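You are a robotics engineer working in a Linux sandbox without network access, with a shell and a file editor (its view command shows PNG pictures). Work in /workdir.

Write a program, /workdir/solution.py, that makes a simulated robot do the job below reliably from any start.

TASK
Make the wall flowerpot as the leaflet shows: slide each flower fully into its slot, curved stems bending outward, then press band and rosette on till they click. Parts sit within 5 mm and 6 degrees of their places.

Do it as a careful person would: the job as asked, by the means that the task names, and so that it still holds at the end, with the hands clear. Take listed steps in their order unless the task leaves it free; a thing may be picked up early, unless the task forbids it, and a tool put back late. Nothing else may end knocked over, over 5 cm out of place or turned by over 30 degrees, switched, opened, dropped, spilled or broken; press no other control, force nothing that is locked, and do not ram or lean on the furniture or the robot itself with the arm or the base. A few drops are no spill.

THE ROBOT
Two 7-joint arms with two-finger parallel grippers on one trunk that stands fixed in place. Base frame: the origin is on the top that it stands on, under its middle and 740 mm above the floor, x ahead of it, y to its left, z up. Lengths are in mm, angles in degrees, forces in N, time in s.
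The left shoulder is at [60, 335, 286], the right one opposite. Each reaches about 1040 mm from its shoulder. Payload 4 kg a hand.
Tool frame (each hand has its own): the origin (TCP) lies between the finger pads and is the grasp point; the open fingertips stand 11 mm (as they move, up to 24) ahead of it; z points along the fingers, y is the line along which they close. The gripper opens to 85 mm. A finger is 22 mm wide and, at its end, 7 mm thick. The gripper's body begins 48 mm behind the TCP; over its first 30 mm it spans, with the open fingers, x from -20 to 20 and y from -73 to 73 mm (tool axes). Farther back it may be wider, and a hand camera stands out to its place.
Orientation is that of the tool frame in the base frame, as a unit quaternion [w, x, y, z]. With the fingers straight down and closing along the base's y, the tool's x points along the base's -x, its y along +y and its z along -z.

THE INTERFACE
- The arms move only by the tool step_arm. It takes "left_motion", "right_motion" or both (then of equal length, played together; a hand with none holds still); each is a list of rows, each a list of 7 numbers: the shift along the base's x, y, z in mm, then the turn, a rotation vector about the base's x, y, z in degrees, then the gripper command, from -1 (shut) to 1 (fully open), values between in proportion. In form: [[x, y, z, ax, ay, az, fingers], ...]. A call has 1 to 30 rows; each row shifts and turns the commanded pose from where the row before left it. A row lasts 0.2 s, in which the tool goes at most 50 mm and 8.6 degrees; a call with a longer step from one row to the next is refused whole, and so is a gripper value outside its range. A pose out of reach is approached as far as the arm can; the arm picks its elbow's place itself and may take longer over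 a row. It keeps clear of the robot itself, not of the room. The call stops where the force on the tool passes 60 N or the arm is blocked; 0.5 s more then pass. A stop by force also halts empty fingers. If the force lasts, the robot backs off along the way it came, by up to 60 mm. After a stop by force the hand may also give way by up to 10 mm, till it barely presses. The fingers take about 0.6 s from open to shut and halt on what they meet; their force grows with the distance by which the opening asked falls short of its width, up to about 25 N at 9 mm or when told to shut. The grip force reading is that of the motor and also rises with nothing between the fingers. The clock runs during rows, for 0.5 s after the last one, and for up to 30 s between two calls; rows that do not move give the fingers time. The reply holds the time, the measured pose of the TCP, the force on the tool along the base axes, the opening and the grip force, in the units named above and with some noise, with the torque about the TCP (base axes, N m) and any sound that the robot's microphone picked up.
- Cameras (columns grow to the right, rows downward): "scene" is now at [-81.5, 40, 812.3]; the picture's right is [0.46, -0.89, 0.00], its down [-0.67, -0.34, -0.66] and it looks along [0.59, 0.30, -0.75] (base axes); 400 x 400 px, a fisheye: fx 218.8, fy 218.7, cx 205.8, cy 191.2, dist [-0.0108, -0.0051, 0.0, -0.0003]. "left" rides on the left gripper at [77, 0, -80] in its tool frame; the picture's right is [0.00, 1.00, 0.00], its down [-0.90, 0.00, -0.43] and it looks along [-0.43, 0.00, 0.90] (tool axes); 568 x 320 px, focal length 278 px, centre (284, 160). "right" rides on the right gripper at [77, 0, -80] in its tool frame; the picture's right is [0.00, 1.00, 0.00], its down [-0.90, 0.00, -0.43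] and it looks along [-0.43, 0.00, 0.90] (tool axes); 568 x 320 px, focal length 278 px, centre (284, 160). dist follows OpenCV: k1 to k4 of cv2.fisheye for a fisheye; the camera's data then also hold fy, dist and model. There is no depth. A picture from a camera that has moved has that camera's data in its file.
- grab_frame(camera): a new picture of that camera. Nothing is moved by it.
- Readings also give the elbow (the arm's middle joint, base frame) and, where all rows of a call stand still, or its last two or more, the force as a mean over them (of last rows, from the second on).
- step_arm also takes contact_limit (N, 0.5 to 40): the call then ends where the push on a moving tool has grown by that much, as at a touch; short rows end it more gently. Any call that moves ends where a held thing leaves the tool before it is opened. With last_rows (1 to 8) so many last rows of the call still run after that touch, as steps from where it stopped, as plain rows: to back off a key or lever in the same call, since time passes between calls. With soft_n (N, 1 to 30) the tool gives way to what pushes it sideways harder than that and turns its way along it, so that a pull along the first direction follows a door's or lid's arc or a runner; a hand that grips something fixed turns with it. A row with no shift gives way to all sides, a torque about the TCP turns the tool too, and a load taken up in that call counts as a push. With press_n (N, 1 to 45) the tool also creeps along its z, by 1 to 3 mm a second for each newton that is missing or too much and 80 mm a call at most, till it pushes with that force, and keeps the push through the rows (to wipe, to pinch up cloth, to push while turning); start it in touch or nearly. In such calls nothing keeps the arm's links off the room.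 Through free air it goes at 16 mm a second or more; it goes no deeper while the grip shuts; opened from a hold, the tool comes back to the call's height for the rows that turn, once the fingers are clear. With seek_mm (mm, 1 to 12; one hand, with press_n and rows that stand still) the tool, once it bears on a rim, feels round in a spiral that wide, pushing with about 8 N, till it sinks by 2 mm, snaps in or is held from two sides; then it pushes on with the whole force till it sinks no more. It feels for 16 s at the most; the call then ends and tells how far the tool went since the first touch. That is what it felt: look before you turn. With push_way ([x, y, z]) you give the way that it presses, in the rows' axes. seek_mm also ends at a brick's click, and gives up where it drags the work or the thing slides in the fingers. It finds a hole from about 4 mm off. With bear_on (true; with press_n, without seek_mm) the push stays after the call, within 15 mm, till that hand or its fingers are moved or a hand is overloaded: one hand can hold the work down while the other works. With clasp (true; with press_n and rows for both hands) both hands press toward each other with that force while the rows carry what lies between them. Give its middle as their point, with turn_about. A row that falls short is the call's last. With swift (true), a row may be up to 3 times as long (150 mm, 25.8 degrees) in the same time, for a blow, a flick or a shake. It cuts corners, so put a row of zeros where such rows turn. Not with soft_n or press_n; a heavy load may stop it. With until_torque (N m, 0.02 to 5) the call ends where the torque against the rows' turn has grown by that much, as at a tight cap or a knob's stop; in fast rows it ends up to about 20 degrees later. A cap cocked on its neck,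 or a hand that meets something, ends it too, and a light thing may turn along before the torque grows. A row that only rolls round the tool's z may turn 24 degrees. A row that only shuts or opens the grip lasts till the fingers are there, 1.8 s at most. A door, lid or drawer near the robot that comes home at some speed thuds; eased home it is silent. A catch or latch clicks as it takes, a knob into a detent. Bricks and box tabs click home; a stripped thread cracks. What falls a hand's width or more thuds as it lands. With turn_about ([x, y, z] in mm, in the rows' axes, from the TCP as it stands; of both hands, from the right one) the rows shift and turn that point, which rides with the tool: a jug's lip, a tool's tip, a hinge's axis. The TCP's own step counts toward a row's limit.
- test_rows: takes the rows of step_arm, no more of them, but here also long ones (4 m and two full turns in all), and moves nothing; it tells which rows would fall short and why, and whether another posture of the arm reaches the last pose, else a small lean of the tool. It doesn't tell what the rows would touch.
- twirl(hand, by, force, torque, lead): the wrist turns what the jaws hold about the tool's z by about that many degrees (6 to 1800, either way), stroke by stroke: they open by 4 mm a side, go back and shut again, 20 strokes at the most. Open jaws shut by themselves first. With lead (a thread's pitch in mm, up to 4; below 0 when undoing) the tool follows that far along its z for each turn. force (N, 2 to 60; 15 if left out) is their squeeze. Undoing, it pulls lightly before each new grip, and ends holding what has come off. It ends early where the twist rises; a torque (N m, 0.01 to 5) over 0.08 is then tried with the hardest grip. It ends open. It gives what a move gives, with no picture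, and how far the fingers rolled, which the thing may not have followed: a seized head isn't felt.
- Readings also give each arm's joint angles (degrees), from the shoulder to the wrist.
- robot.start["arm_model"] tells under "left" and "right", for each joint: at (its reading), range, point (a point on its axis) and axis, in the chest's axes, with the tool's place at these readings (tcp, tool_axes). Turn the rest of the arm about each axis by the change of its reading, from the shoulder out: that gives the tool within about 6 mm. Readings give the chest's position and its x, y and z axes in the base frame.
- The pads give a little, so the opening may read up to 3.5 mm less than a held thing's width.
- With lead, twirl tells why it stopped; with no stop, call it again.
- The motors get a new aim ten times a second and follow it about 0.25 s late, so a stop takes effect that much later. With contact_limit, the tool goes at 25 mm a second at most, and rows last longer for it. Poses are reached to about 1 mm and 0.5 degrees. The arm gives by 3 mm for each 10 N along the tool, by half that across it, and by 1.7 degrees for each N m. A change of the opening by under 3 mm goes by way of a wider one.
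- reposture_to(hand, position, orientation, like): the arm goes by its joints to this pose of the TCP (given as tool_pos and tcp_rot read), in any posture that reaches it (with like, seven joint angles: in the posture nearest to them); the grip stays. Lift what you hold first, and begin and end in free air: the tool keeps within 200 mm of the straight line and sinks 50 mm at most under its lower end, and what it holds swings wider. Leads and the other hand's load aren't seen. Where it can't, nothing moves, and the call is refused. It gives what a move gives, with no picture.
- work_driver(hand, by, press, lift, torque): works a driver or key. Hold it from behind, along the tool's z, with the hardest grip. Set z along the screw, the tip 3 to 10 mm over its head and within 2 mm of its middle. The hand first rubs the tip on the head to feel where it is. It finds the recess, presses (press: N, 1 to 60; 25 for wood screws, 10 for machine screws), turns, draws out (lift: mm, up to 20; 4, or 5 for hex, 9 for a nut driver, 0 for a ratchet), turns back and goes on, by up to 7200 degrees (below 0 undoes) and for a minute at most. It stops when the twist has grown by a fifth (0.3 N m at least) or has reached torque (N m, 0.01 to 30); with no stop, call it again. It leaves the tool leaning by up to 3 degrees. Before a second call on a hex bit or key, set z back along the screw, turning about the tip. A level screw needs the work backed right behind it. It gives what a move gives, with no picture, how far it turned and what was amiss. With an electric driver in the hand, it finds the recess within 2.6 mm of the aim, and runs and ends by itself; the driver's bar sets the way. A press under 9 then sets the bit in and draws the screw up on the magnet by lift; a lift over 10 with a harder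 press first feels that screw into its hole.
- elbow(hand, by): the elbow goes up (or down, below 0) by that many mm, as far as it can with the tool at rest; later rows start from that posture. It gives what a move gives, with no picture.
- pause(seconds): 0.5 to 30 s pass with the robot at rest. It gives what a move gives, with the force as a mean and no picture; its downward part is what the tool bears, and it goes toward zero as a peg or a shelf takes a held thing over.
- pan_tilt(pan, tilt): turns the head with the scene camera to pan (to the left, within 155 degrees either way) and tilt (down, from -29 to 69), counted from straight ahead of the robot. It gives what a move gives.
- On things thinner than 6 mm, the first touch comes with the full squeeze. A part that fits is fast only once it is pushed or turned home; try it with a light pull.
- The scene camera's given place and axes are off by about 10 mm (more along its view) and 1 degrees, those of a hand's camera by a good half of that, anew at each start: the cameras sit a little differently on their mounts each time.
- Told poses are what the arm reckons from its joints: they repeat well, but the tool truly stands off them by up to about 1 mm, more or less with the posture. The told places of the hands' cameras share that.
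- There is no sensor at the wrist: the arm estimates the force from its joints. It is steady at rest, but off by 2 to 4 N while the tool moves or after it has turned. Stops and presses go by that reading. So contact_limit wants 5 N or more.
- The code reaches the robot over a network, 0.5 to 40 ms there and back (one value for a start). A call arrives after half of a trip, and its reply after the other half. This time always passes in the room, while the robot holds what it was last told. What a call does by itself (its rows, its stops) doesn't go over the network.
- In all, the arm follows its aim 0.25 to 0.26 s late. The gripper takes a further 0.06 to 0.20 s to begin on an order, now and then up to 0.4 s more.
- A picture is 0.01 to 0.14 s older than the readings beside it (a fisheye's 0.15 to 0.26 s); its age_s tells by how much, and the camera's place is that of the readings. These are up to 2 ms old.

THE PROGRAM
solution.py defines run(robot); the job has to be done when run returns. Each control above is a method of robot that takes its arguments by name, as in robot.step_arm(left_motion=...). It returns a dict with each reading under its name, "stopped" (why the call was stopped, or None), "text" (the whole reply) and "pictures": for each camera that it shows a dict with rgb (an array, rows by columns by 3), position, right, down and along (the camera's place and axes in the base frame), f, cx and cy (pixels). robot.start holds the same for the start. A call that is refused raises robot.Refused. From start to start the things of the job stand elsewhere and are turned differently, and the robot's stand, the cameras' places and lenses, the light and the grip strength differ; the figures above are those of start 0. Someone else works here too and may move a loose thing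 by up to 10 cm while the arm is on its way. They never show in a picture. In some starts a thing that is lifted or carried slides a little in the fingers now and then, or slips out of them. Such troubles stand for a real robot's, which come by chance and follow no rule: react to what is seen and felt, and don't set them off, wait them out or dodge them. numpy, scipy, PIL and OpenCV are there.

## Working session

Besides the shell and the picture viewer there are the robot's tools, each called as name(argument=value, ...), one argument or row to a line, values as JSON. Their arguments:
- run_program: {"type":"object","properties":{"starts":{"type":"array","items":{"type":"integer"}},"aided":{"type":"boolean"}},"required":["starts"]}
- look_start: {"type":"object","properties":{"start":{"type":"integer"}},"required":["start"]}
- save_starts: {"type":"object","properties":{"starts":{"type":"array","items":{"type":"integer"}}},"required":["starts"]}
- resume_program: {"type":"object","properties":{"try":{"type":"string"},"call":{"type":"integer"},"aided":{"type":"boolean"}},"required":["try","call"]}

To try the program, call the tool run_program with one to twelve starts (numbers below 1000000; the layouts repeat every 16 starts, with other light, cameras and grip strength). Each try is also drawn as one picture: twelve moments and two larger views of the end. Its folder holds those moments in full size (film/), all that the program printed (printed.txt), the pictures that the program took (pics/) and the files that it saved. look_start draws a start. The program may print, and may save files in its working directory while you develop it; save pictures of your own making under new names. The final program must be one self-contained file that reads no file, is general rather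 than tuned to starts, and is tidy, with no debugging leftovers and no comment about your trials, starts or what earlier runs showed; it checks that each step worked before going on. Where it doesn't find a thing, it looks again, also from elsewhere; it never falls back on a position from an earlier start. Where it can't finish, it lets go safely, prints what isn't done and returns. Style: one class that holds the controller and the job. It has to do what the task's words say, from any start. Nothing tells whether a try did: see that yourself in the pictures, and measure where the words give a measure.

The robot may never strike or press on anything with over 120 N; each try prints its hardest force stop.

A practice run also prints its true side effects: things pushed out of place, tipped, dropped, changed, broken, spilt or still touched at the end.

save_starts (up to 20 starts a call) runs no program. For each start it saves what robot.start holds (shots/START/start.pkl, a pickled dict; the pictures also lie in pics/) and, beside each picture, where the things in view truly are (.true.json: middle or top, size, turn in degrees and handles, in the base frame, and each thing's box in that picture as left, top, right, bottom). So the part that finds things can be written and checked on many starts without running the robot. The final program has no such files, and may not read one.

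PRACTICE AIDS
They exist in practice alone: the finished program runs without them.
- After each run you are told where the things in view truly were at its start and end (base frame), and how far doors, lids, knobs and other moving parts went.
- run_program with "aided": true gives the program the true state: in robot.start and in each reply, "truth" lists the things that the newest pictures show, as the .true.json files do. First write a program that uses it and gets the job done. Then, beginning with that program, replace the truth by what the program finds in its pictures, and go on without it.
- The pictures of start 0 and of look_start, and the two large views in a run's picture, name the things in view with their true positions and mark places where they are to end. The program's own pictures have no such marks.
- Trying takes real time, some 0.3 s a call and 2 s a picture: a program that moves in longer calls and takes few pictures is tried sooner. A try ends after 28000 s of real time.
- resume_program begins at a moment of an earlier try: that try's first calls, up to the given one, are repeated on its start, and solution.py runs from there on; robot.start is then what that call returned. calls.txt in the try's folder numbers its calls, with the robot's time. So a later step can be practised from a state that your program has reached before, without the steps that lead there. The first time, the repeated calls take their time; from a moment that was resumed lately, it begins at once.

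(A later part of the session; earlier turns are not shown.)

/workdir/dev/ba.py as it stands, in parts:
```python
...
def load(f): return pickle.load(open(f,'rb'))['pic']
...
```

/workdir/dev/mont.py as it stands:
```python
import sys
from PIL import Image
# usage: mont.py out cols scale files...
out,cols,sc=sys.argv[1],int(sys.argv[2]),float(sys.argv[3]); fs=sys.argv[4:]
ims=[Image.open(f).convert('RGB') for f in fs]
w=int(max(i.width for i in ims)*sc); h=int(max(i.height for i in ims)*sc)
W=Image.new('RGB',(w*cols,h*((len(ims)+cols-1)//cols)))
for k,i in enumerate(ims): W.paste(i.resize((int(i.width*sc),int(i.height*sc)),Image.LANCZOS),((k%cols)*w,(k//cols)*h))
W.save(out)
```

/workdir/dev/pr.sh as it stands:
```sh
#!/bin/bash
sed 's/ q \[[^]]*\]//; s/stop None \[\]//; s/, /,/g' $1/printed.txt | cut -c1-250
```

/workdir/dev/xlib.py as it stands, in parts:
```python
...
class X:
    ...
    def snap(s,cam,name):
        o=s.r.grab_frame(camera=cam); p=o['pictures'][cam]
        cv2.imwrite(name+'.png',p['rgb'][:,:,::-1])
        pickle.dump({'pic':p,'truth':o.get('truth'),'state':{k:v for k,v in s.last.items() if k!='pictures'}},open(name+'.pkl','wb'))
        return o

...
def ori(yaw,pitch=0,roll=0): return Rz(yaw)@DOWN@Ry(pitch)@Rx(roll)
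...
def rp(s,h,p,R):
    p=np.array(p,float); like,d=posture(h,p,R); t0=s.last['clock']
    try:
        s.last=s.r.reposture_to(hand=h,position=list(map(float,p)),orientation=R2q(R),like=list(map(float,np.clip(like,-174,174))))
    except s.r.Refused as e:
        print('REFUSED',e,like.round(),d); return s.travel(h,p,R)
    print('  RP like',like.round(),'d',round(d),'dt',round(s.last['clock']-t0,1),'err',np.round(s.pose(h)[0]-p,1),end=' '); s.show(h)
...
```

```bash
cd /workdir; dev/pr.sh runs/011_start2 | sed 's/ J \[[^]]*\]//' | head -75
```

```text
  RP like [  1.  16.   0. 119.   0.  45.  -1.] d 386 dt 3.2 err [-0.1 -0.5 -0.3] left t 49.2 p [399.9,331.5,159.7] F [0.1,-3.3,2.7] T [1.0,0.23,-0.26] op 85.2 gf 0.0 
  RP like [ -4.  21.   0. 131.   0.  27.   9.] d 317 dt 1.6 err [-0.1  0.1 -0.2] left t 50.8 p [355.6,355.8,89.8] F [-0.4,-1.1,3.2] T [0.62,0.16,-0.26] op 85.2 gf 0.0 
left t 52.1 p [355.5,355.7,89.9] F [-0.2,-1.1,2.3] T [0.67,0.14,-0.32] op 29.6 gf 0.0 
  err [-0.3 -0.1  0.1] left t 53.1 p [355.4,355.6,28.1] F [0.9,-2.6,2.3] T [1.02,0.22,-0.33] op 29.6 gf 0.1 
left t 54.2 p [355.2,355.6,28.1] F [-0.4,-1.6,3.1] T [0.81,0.11,-0.32] op 12.0 gf 33.7 
  err [0.2 0.1 0.6] left t 55.1 p [355.9,355.8,83.6] F [0.3,-1.5,1.8] T [0.72,0.17,-0.35] op 12.0 gf 34.2 
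  RP like [-55.  42.  -0.  89.   0.  49.  55.] d 528 dt 3.0 err [-0.4  0.3  0.2] left t 58.1 p [354.6,760.3,83.2] F [-1.8,-1.4,4.1] T [0.74,-0.2,-0.3] op 12.0 gf 34.2 
  err [0.  0.4 0.3] left t 59.0 p [355.0,760.4,28.8] F [-1.2,-2.5,3.5] T [0.91,-0.14,-0.24] op 12.0 gf 33.1 
left t 60.2 p [354.6,760.2,28.6] F [-1.6,-1.7,4.3] T [0.78,-0.22,-0.26] op 30.0 gf 0.1 
  err [-0.4 -0.6  0.1] left t 61.1 p [354.6,759.4,100.1] F [-1.8,-3.0,-1.2] T [0.89,-0.08,-0.27] op 30.0 gf 0.0 
left t 62.0 p [354.8,759.6,100.2] F [-1.9,-1.7,2.3] T [0.8,-0.14,-0.3] op 50.0 gf 0.0 
  RP like [ 17.  43. -10.  92.   0.  70. -17.] d 515 dt 4.3 err [-0.  -0.3 -0.4] left t 66.3 p [396.8,155.8,96.7] F [-1.0,-2.3,3.5] T [0.74,-0.19,-0.35] op 50.0 gf 0.0 
  err [-0.  -0.2 -0.5] left t 67.0 p [396.8,155.9,58.6] F [-1.3,-2.1,3.0] T [0.63,-0.17,-0.25] op 50.0 gf 0.0 
  err [ 0.6 -0.4  5.2] left t 68.9 p [397.4,155.7,46.3] F [0.8,-2.3,1.4] T [0.31,-0.12,-0.16] op 50.0 gf 0.0 stop stopped in row 6 (left hand): the force on the tool changed by as much as was asked; the commande
left t 70.6 p [397.3,153.0,44.7] F [-0.9,-2.8,15.6] T [-0.2,0.29,-0.09] op 51.6 gf 3.8 
clock: 70.6
left_tool_pos: [397.3,153.0,44.7]
left_tcp_rot: [-0.009,0.973,-0.079,-0.216]
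left_wrist_force: [-0.9,-2.8,15.6]
left_mean force: [-0.3,-2.56,12.33]
left_still pressing with: 15
left_torque: [-0.2,0.29,-0.09]
left_opening: 51.6
left_grip_force: 3.8
left_joint angles: [16.4,48.0,-9.5,93.8,-0.1,62.6,-15.0]
left_elbow: [360.8,247.1,568.0]
right_tool_pos: [259.4,136.8,82.7]
right_tcp_rot: [0.0,1.0,0.007,0.001]
right_wrist_force: [-0.5,-0.9,0.6]
right_mean force: [-0.49,-0.63,0.51]
right_torque: [-0.45,-0.07,0.23]
right_opening: 12.0
right_grip_force: 33.4
right_joint angles: [67.4,40.8,1.1,91.6,-0.8,47.5,-65.3]
right_elbow: [171.0,-78.1,603.9]
left joints allow a turn about the tool's z of: [250.0,-150.0]
chest position: [-0.1,-0.1,286.0]
chest axes: [[1.0,0.0,0.0002],[0.0,1.0,0.0001],[-0.0002,-0.0001,1.0]]
head pan,tilt: [12.6,59.2]
  err [-0.5 -0.4  1.1] right t 71.7 p [167.9,85.0,80.1] F [1.1,-1.0,-0.1] T [-0.59,-0.06,0.33] op 12.0 gf 34.5 
  err [0.2 3.7 3.7] right t 72.6 p [168.6,89.1,32.7] F [-0.5,5.2,6.2] T [-0.73,0.01,-0.38] op 13.6 gf 33.3 
  err [-1.3  0.1  0.9] right t 75.1 p [194.1,87.4,29.9] F [-2.0,-0.8,1.6] T [-0.28,-0.28,-0.11] op 12.0 gf 33.7 
left t 75.1 p [398.6,156.2,33.9] F [1.6,-0.3,11.4] T [0.46,0.08,-0.19] op 53.2 gf 5.0 
   REL tulA [-25.7  57.8   0. ] slot [ 10.4 129.4] 3.0 [-9.0,46.0] 8 pot [328.0,118.0,19.0] 90.0 0
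  err [-10.6  -2.7   0.8] right t 77.0 p [204.8,86.0,29.8] F [-2.6,-3.3,1.2] T [0.3,0.37,-0.05] op 12.0 gf 33.7 stop stopped in row 6 (right hand): the force on the tool changed by as much as was asked; the com
left t 77.0 p [399.8,157.6,25.5] F [4.0,1.9,2.9] T [0.15,0.05,-0.1] op 53.6 gf 2.7 stop stopped in row 6 (right hand): the force on the tool changed by as much as was asked; the commanded pose now lies on the ro
   REL tulA [-15.8  56.7   0. ] slot [ 19.6 125.7] -3.0 [-9.0,47.0] 8 pot [336.0,112.0,19.0] 96.0 0
right t 78.5 p [206.6,88.4,29.5] F [-0.7,0.5,-0.8] T [-0.08,-0.31,0.13] op 22.0 gf 0.1 
  err [-0.2 -0.2  0.1] right t 79.4 p [206.4,88.2,99.6] F [-0.1,-1.0,-0.6] T [0.32,0.02,-0.15] op 22.0 gf 0.2 
   REL tulA [-17.7  59.5   0. ] slot [ 18.6 128.8] -4.0 [0.0,22.0] 0 pot [333.0,111.0,19.0] 96.0 0
  RP like [ 57.  23.  -0. 108.   0.  49. -57.] d 441 dt 1.5 err [-0.2 -0.3  0.1] right t 80.9 p [279.8,-0.3,160.1] F [0.0,1.3,0.1] T [-0.17,0.01,-0.01] op 22.0 gf 0.1 
  RP like [ 54.  28.   0. 117.   0.  35. -46.] d 392 dt 1.5 err [-0.1  0.1 -0.2] right t 82.4 p [281.4,-31.7,89.8] F [0.4,1.3,0.5] T [-0.05,0.22,0.22] op 22.0 gf 0.1 
right t 83.3 p [281.4,-31.7,89.9] F [0.3,2.1,0.2] T [-0.13,0.29,0.16] op 30.0 gf 0.0 
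  err [ 0.1  0.2 -0.8] right t 84.3 p [281.6,-31.6,27.2] F [0.3,0.6,-0.5] T [0.08,0.23,0.02] op 30.0 gf 0.0 
right t 85.2 p [281.5,-31.6,28.0] F [0.3,-0.2,-0.2] T [0.19,0.15,-0.07] op 12.0 gf 33.8 
  err [-0.3 -0.3  0.1] right t 86.1 p [281.2,-32.1,83.1] F [0.2,0.0,-1.5] T [0.15,0.0,-0.01] op 12.0 gf 33.5 
REFUSED it found no way there; nothing moved [ 73.  47.   0.  78.   0.  55. -99.] 574.7330907243017
  err [-0.5 -0.1 -0.8] [-0.21 -0.42  0.35] nom j7 99 right t 88.6 p [221.9,205.8,82.2] F [0.3,-2.0,0.1] T [0.53,0.2,-0.06] op 12.0 gf 33.8 
  err [ 31.3 -15.    4.9] right t 89.4 p [222.4,206.2,83.2] F [-0.8,0.3,0.2] T [-0.05,-0.1,-0.08] op 12.0 gf 34.1 
  err [ 31.3 -14.1  13.5] right t 90.3 p [222.4,207.1,41.8] F [-2.0,-6.1,18.2] T [0.22,-0.04,0.12] op 12.0 gf 33.8 
  err [16.3 -4.5 13.7] right t 92.0 p [229.7,205.8,42.0] F [-2.3,0.3,-2.4] T [0.0,-0.3,-0.18] op 12.0 gf 33.3 stop stopped in row 6 (right hand): the force on the tool changed by as much as was asked; the comma
left t 92.0 p [397.4,156.2,25.1] F [0.2,-0.5,5.4] T [0.22,-0.09,-0.25] op 53.2 gf 0.5 stop stopped in row 6 (right hand): the force on the tool changed by as much as was asked; the commanded pose now lies on the
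   REL redA [65.6 29.   0. ] slot [  3.4 118.3] -30.0 [0.0,46.0] 6 pot [333.0,111.0,19.0] 95.0 0
right t 93.0 p [229.5,205.8,41.7] F [-1.3,0.4,-1.6] T [-0.2,-0.19,-0.14] op 22.0 gf 0.0 
  err [0.  0.4 0.8] right t 93.9 p [229.5,206.2,92.5] F [-0.7,1.9,-3.0] T [-0.17,-0.09,-0.19] op 22.0 gf 0.0 
   REL redA [65.6 29.   0. ] slot [  3.4 118.3] -30.0 [0.0,45.0] 6 pot [333.0,111.0,19.0] 95.0 0
  err [ 32.1 -19.9  10.5] right t 95.1 p [226.1,207.7,90.5] F [0.3,0.1,-1.9] T [-0.04,0.0,0.0] op 26.0 gf 0.0 
  err [ 31.7 -19.6  10.8] right t 97.7 p [225.7,208.0,39.8] F [-1.0,2.3,-0.1] T [-0.36,-0.08,-0.04] op 25.6 gf 0.0 
right t 98.6 p [225.6,207.9,39.8] F [-0.3,2.3,0.3] T [-0.36,0.06,-0.08] op 12.4 gf 33.4 
   REL redA [63.9 31.7  0. ] slot [  0.6 119.7] -32.0 [0.0,46.0] 6 pot [333.0,111.0,19.0] 95.0 0
  err [ 31.7 -18.6  12. ] right t 100.0 p [238.3,202.8,41.0] F [-2.8,0.8,1.9] T [0.08,-0.31,-0.05] op 12.4 gf 33.7 
left t 100.0 p [397.4,156.1,25.1] F [0.3,-1.2,4.7] T [0.3,-0.01,-0.26] op 53.2 gf 0.7 
   REL redA [57.8 19.2  0. ] slot [  2.  105.8] -32.0 [0.0,47.0] 7 pot [333.0,111.0,19.0] 95.0 0
  err [ 30.9 -18.8  12.4] right t 100.9 p [242.8,200.0,41.4] F [-2.6,2.0,2.8] T [-0.18,-0.37,0.08] op 12.4 gf 33.9 
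left t 100.9 p [397.4,156.1,25.1] F [0.5,-1.7,4.9] T [0.38,0.03,-0.27] op 53.2 gf 1.0 
```

View /workdir/runs/011_start2/film.png

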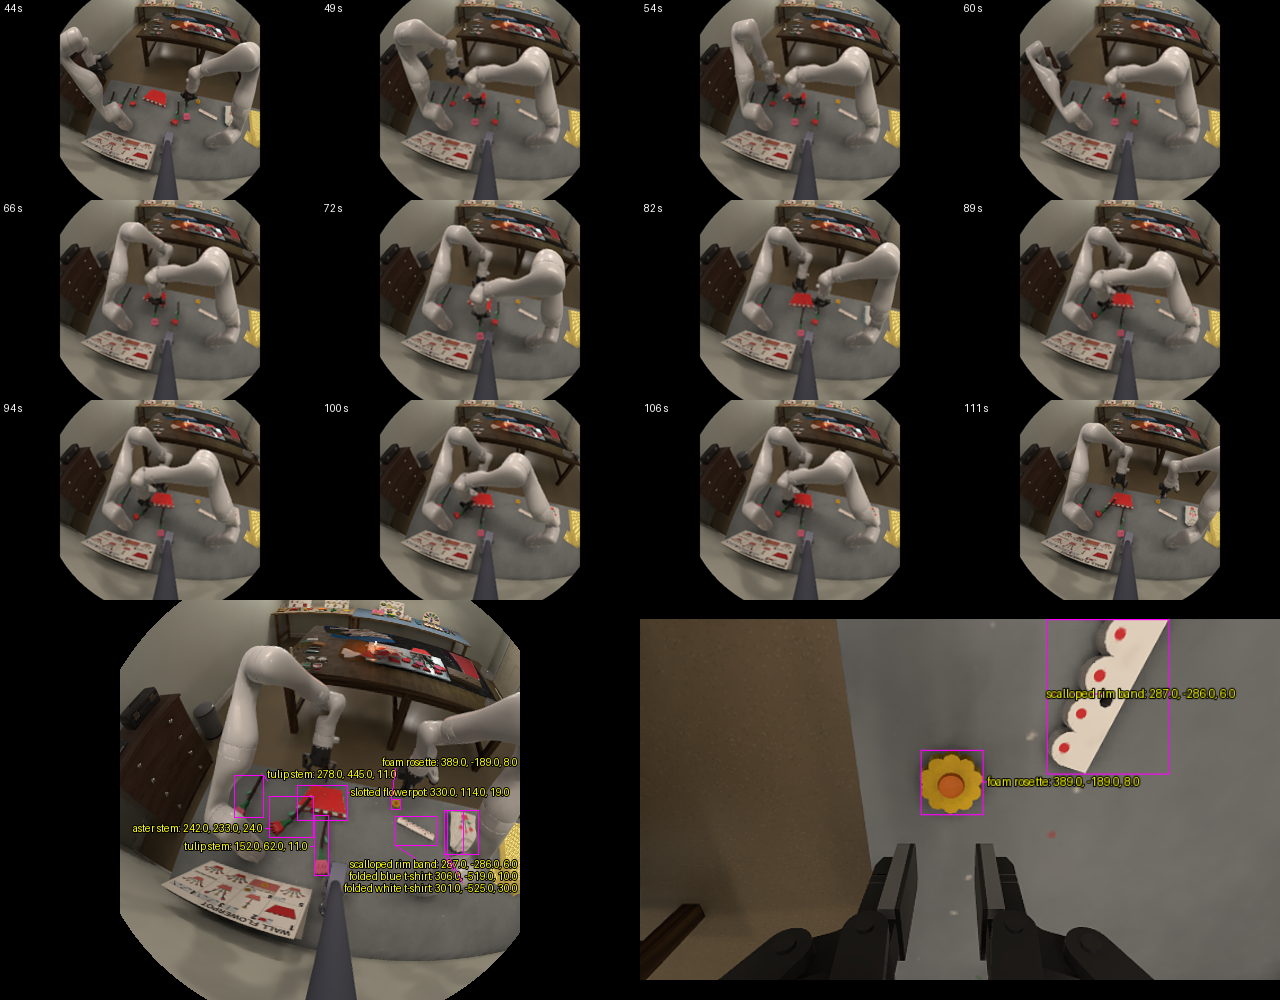

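```bash
cd /workdir; python3 dev/mont.py /tmp/m.png 3 1 runs/011_start2/p00[0-8].png; python3 - <<'E'
import pickle
for k in range(8):
    d=pickle.load(open(f'/workdir/runs/011_start2/p{k:03d}.pkl','rb'))
    print(k,d['state']['clock'],[(t['centre'],t['yaw']) for t in d['truth'] if 'pot' in t['name']])
E
```

```text
0 46.0 [([347.0, 164.0, 19.0], 81.0)]
1 49.2 [([347.0, 164.0, 19.0], 81.0)]
2 52.1 [([347.0, 164.0, 19.0], 81.0)]
3 70.6 [([317.0, 115.0, 20.0], 78.0)]
4 75.1 [([328.0, 118.0, 19.0], 90.0)]
5 77.0 [([336.0, 112.0, 19.0], 96.0)]
6 79.4 [([333.0, 111.0, 19.0], 96.0)]
7 80.9 [([333.0, 111.0, 19.0], 96.0)]
```

View /tmp/m.png

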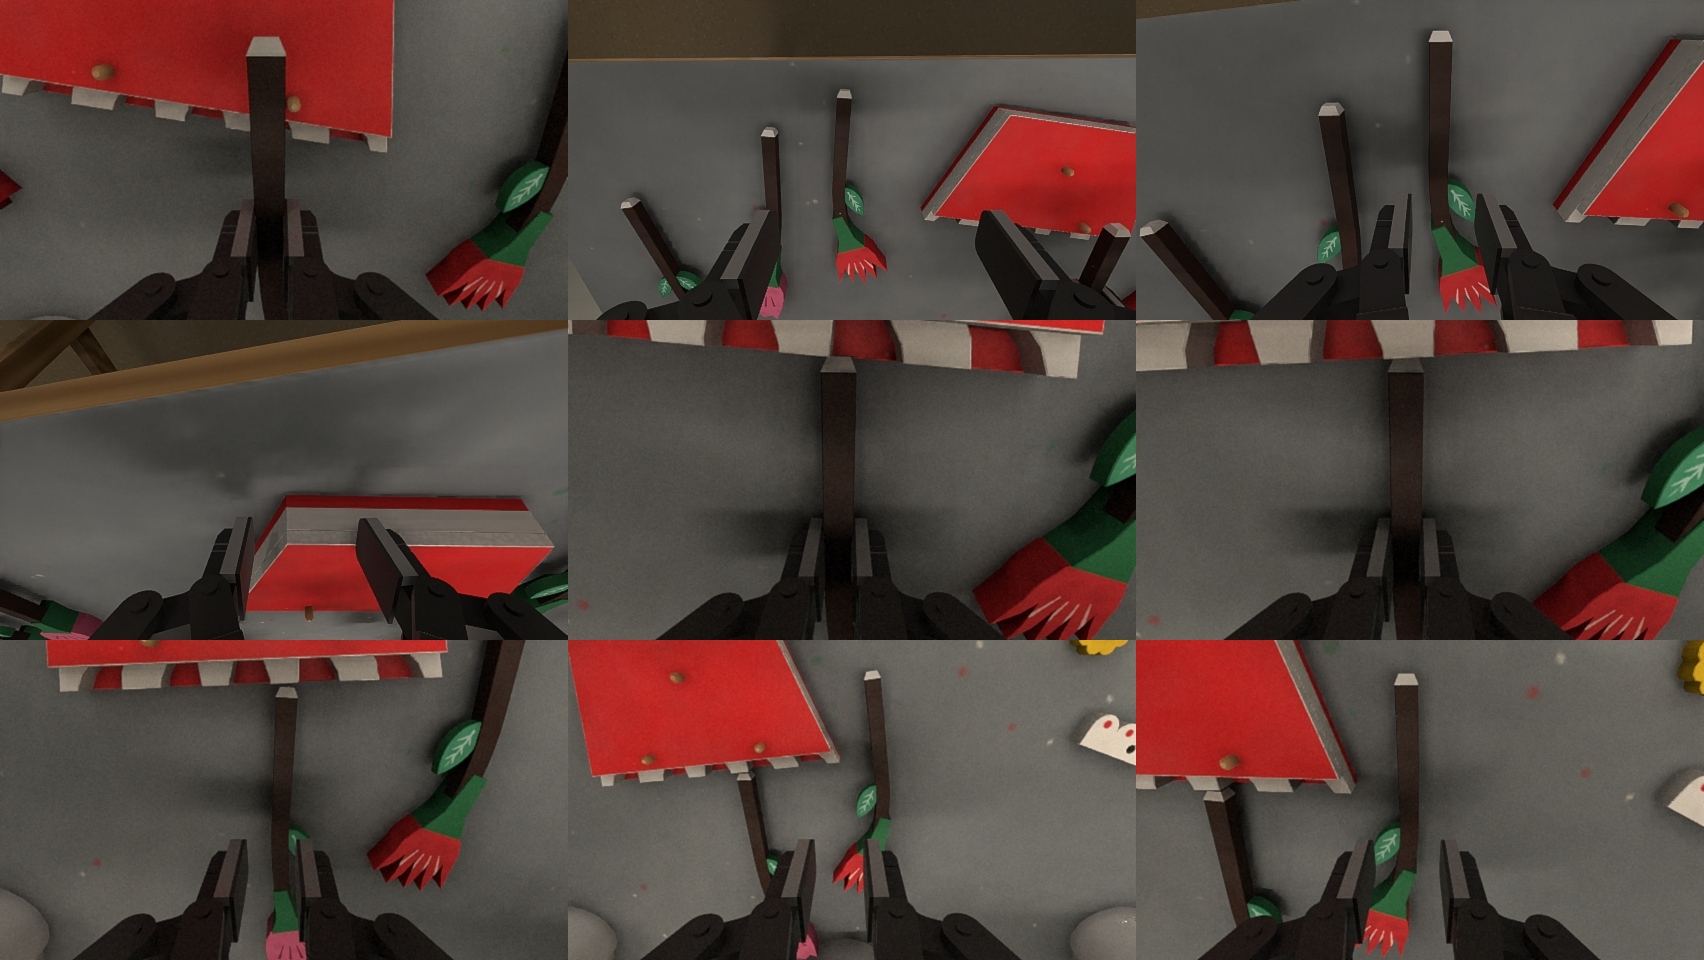

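```bash
cd /workdir; cat > dev/e9.py <<'E'
def run(robot):
    x=X(robot); R=ori(180,5)
    x.rp('left',[370,780,420],R); x.snap('left','v0')
    x.rp('right',[370,160,420],R); x.snap('right','v1')
    x.rp('right',[370,-200,420],R); x.snap('right','v2')
    x.rp('left',[370,500,420],R); x.snap('left','v3')
    x.rp('right',[370,-480,420],R); x.snap('right','v4')
    x.rp('left',[370,150,420],R); x.snap('left','v5')
E
cat dev/xlib.py dev/e9.py > solution.py
```

```text
(no output)
```

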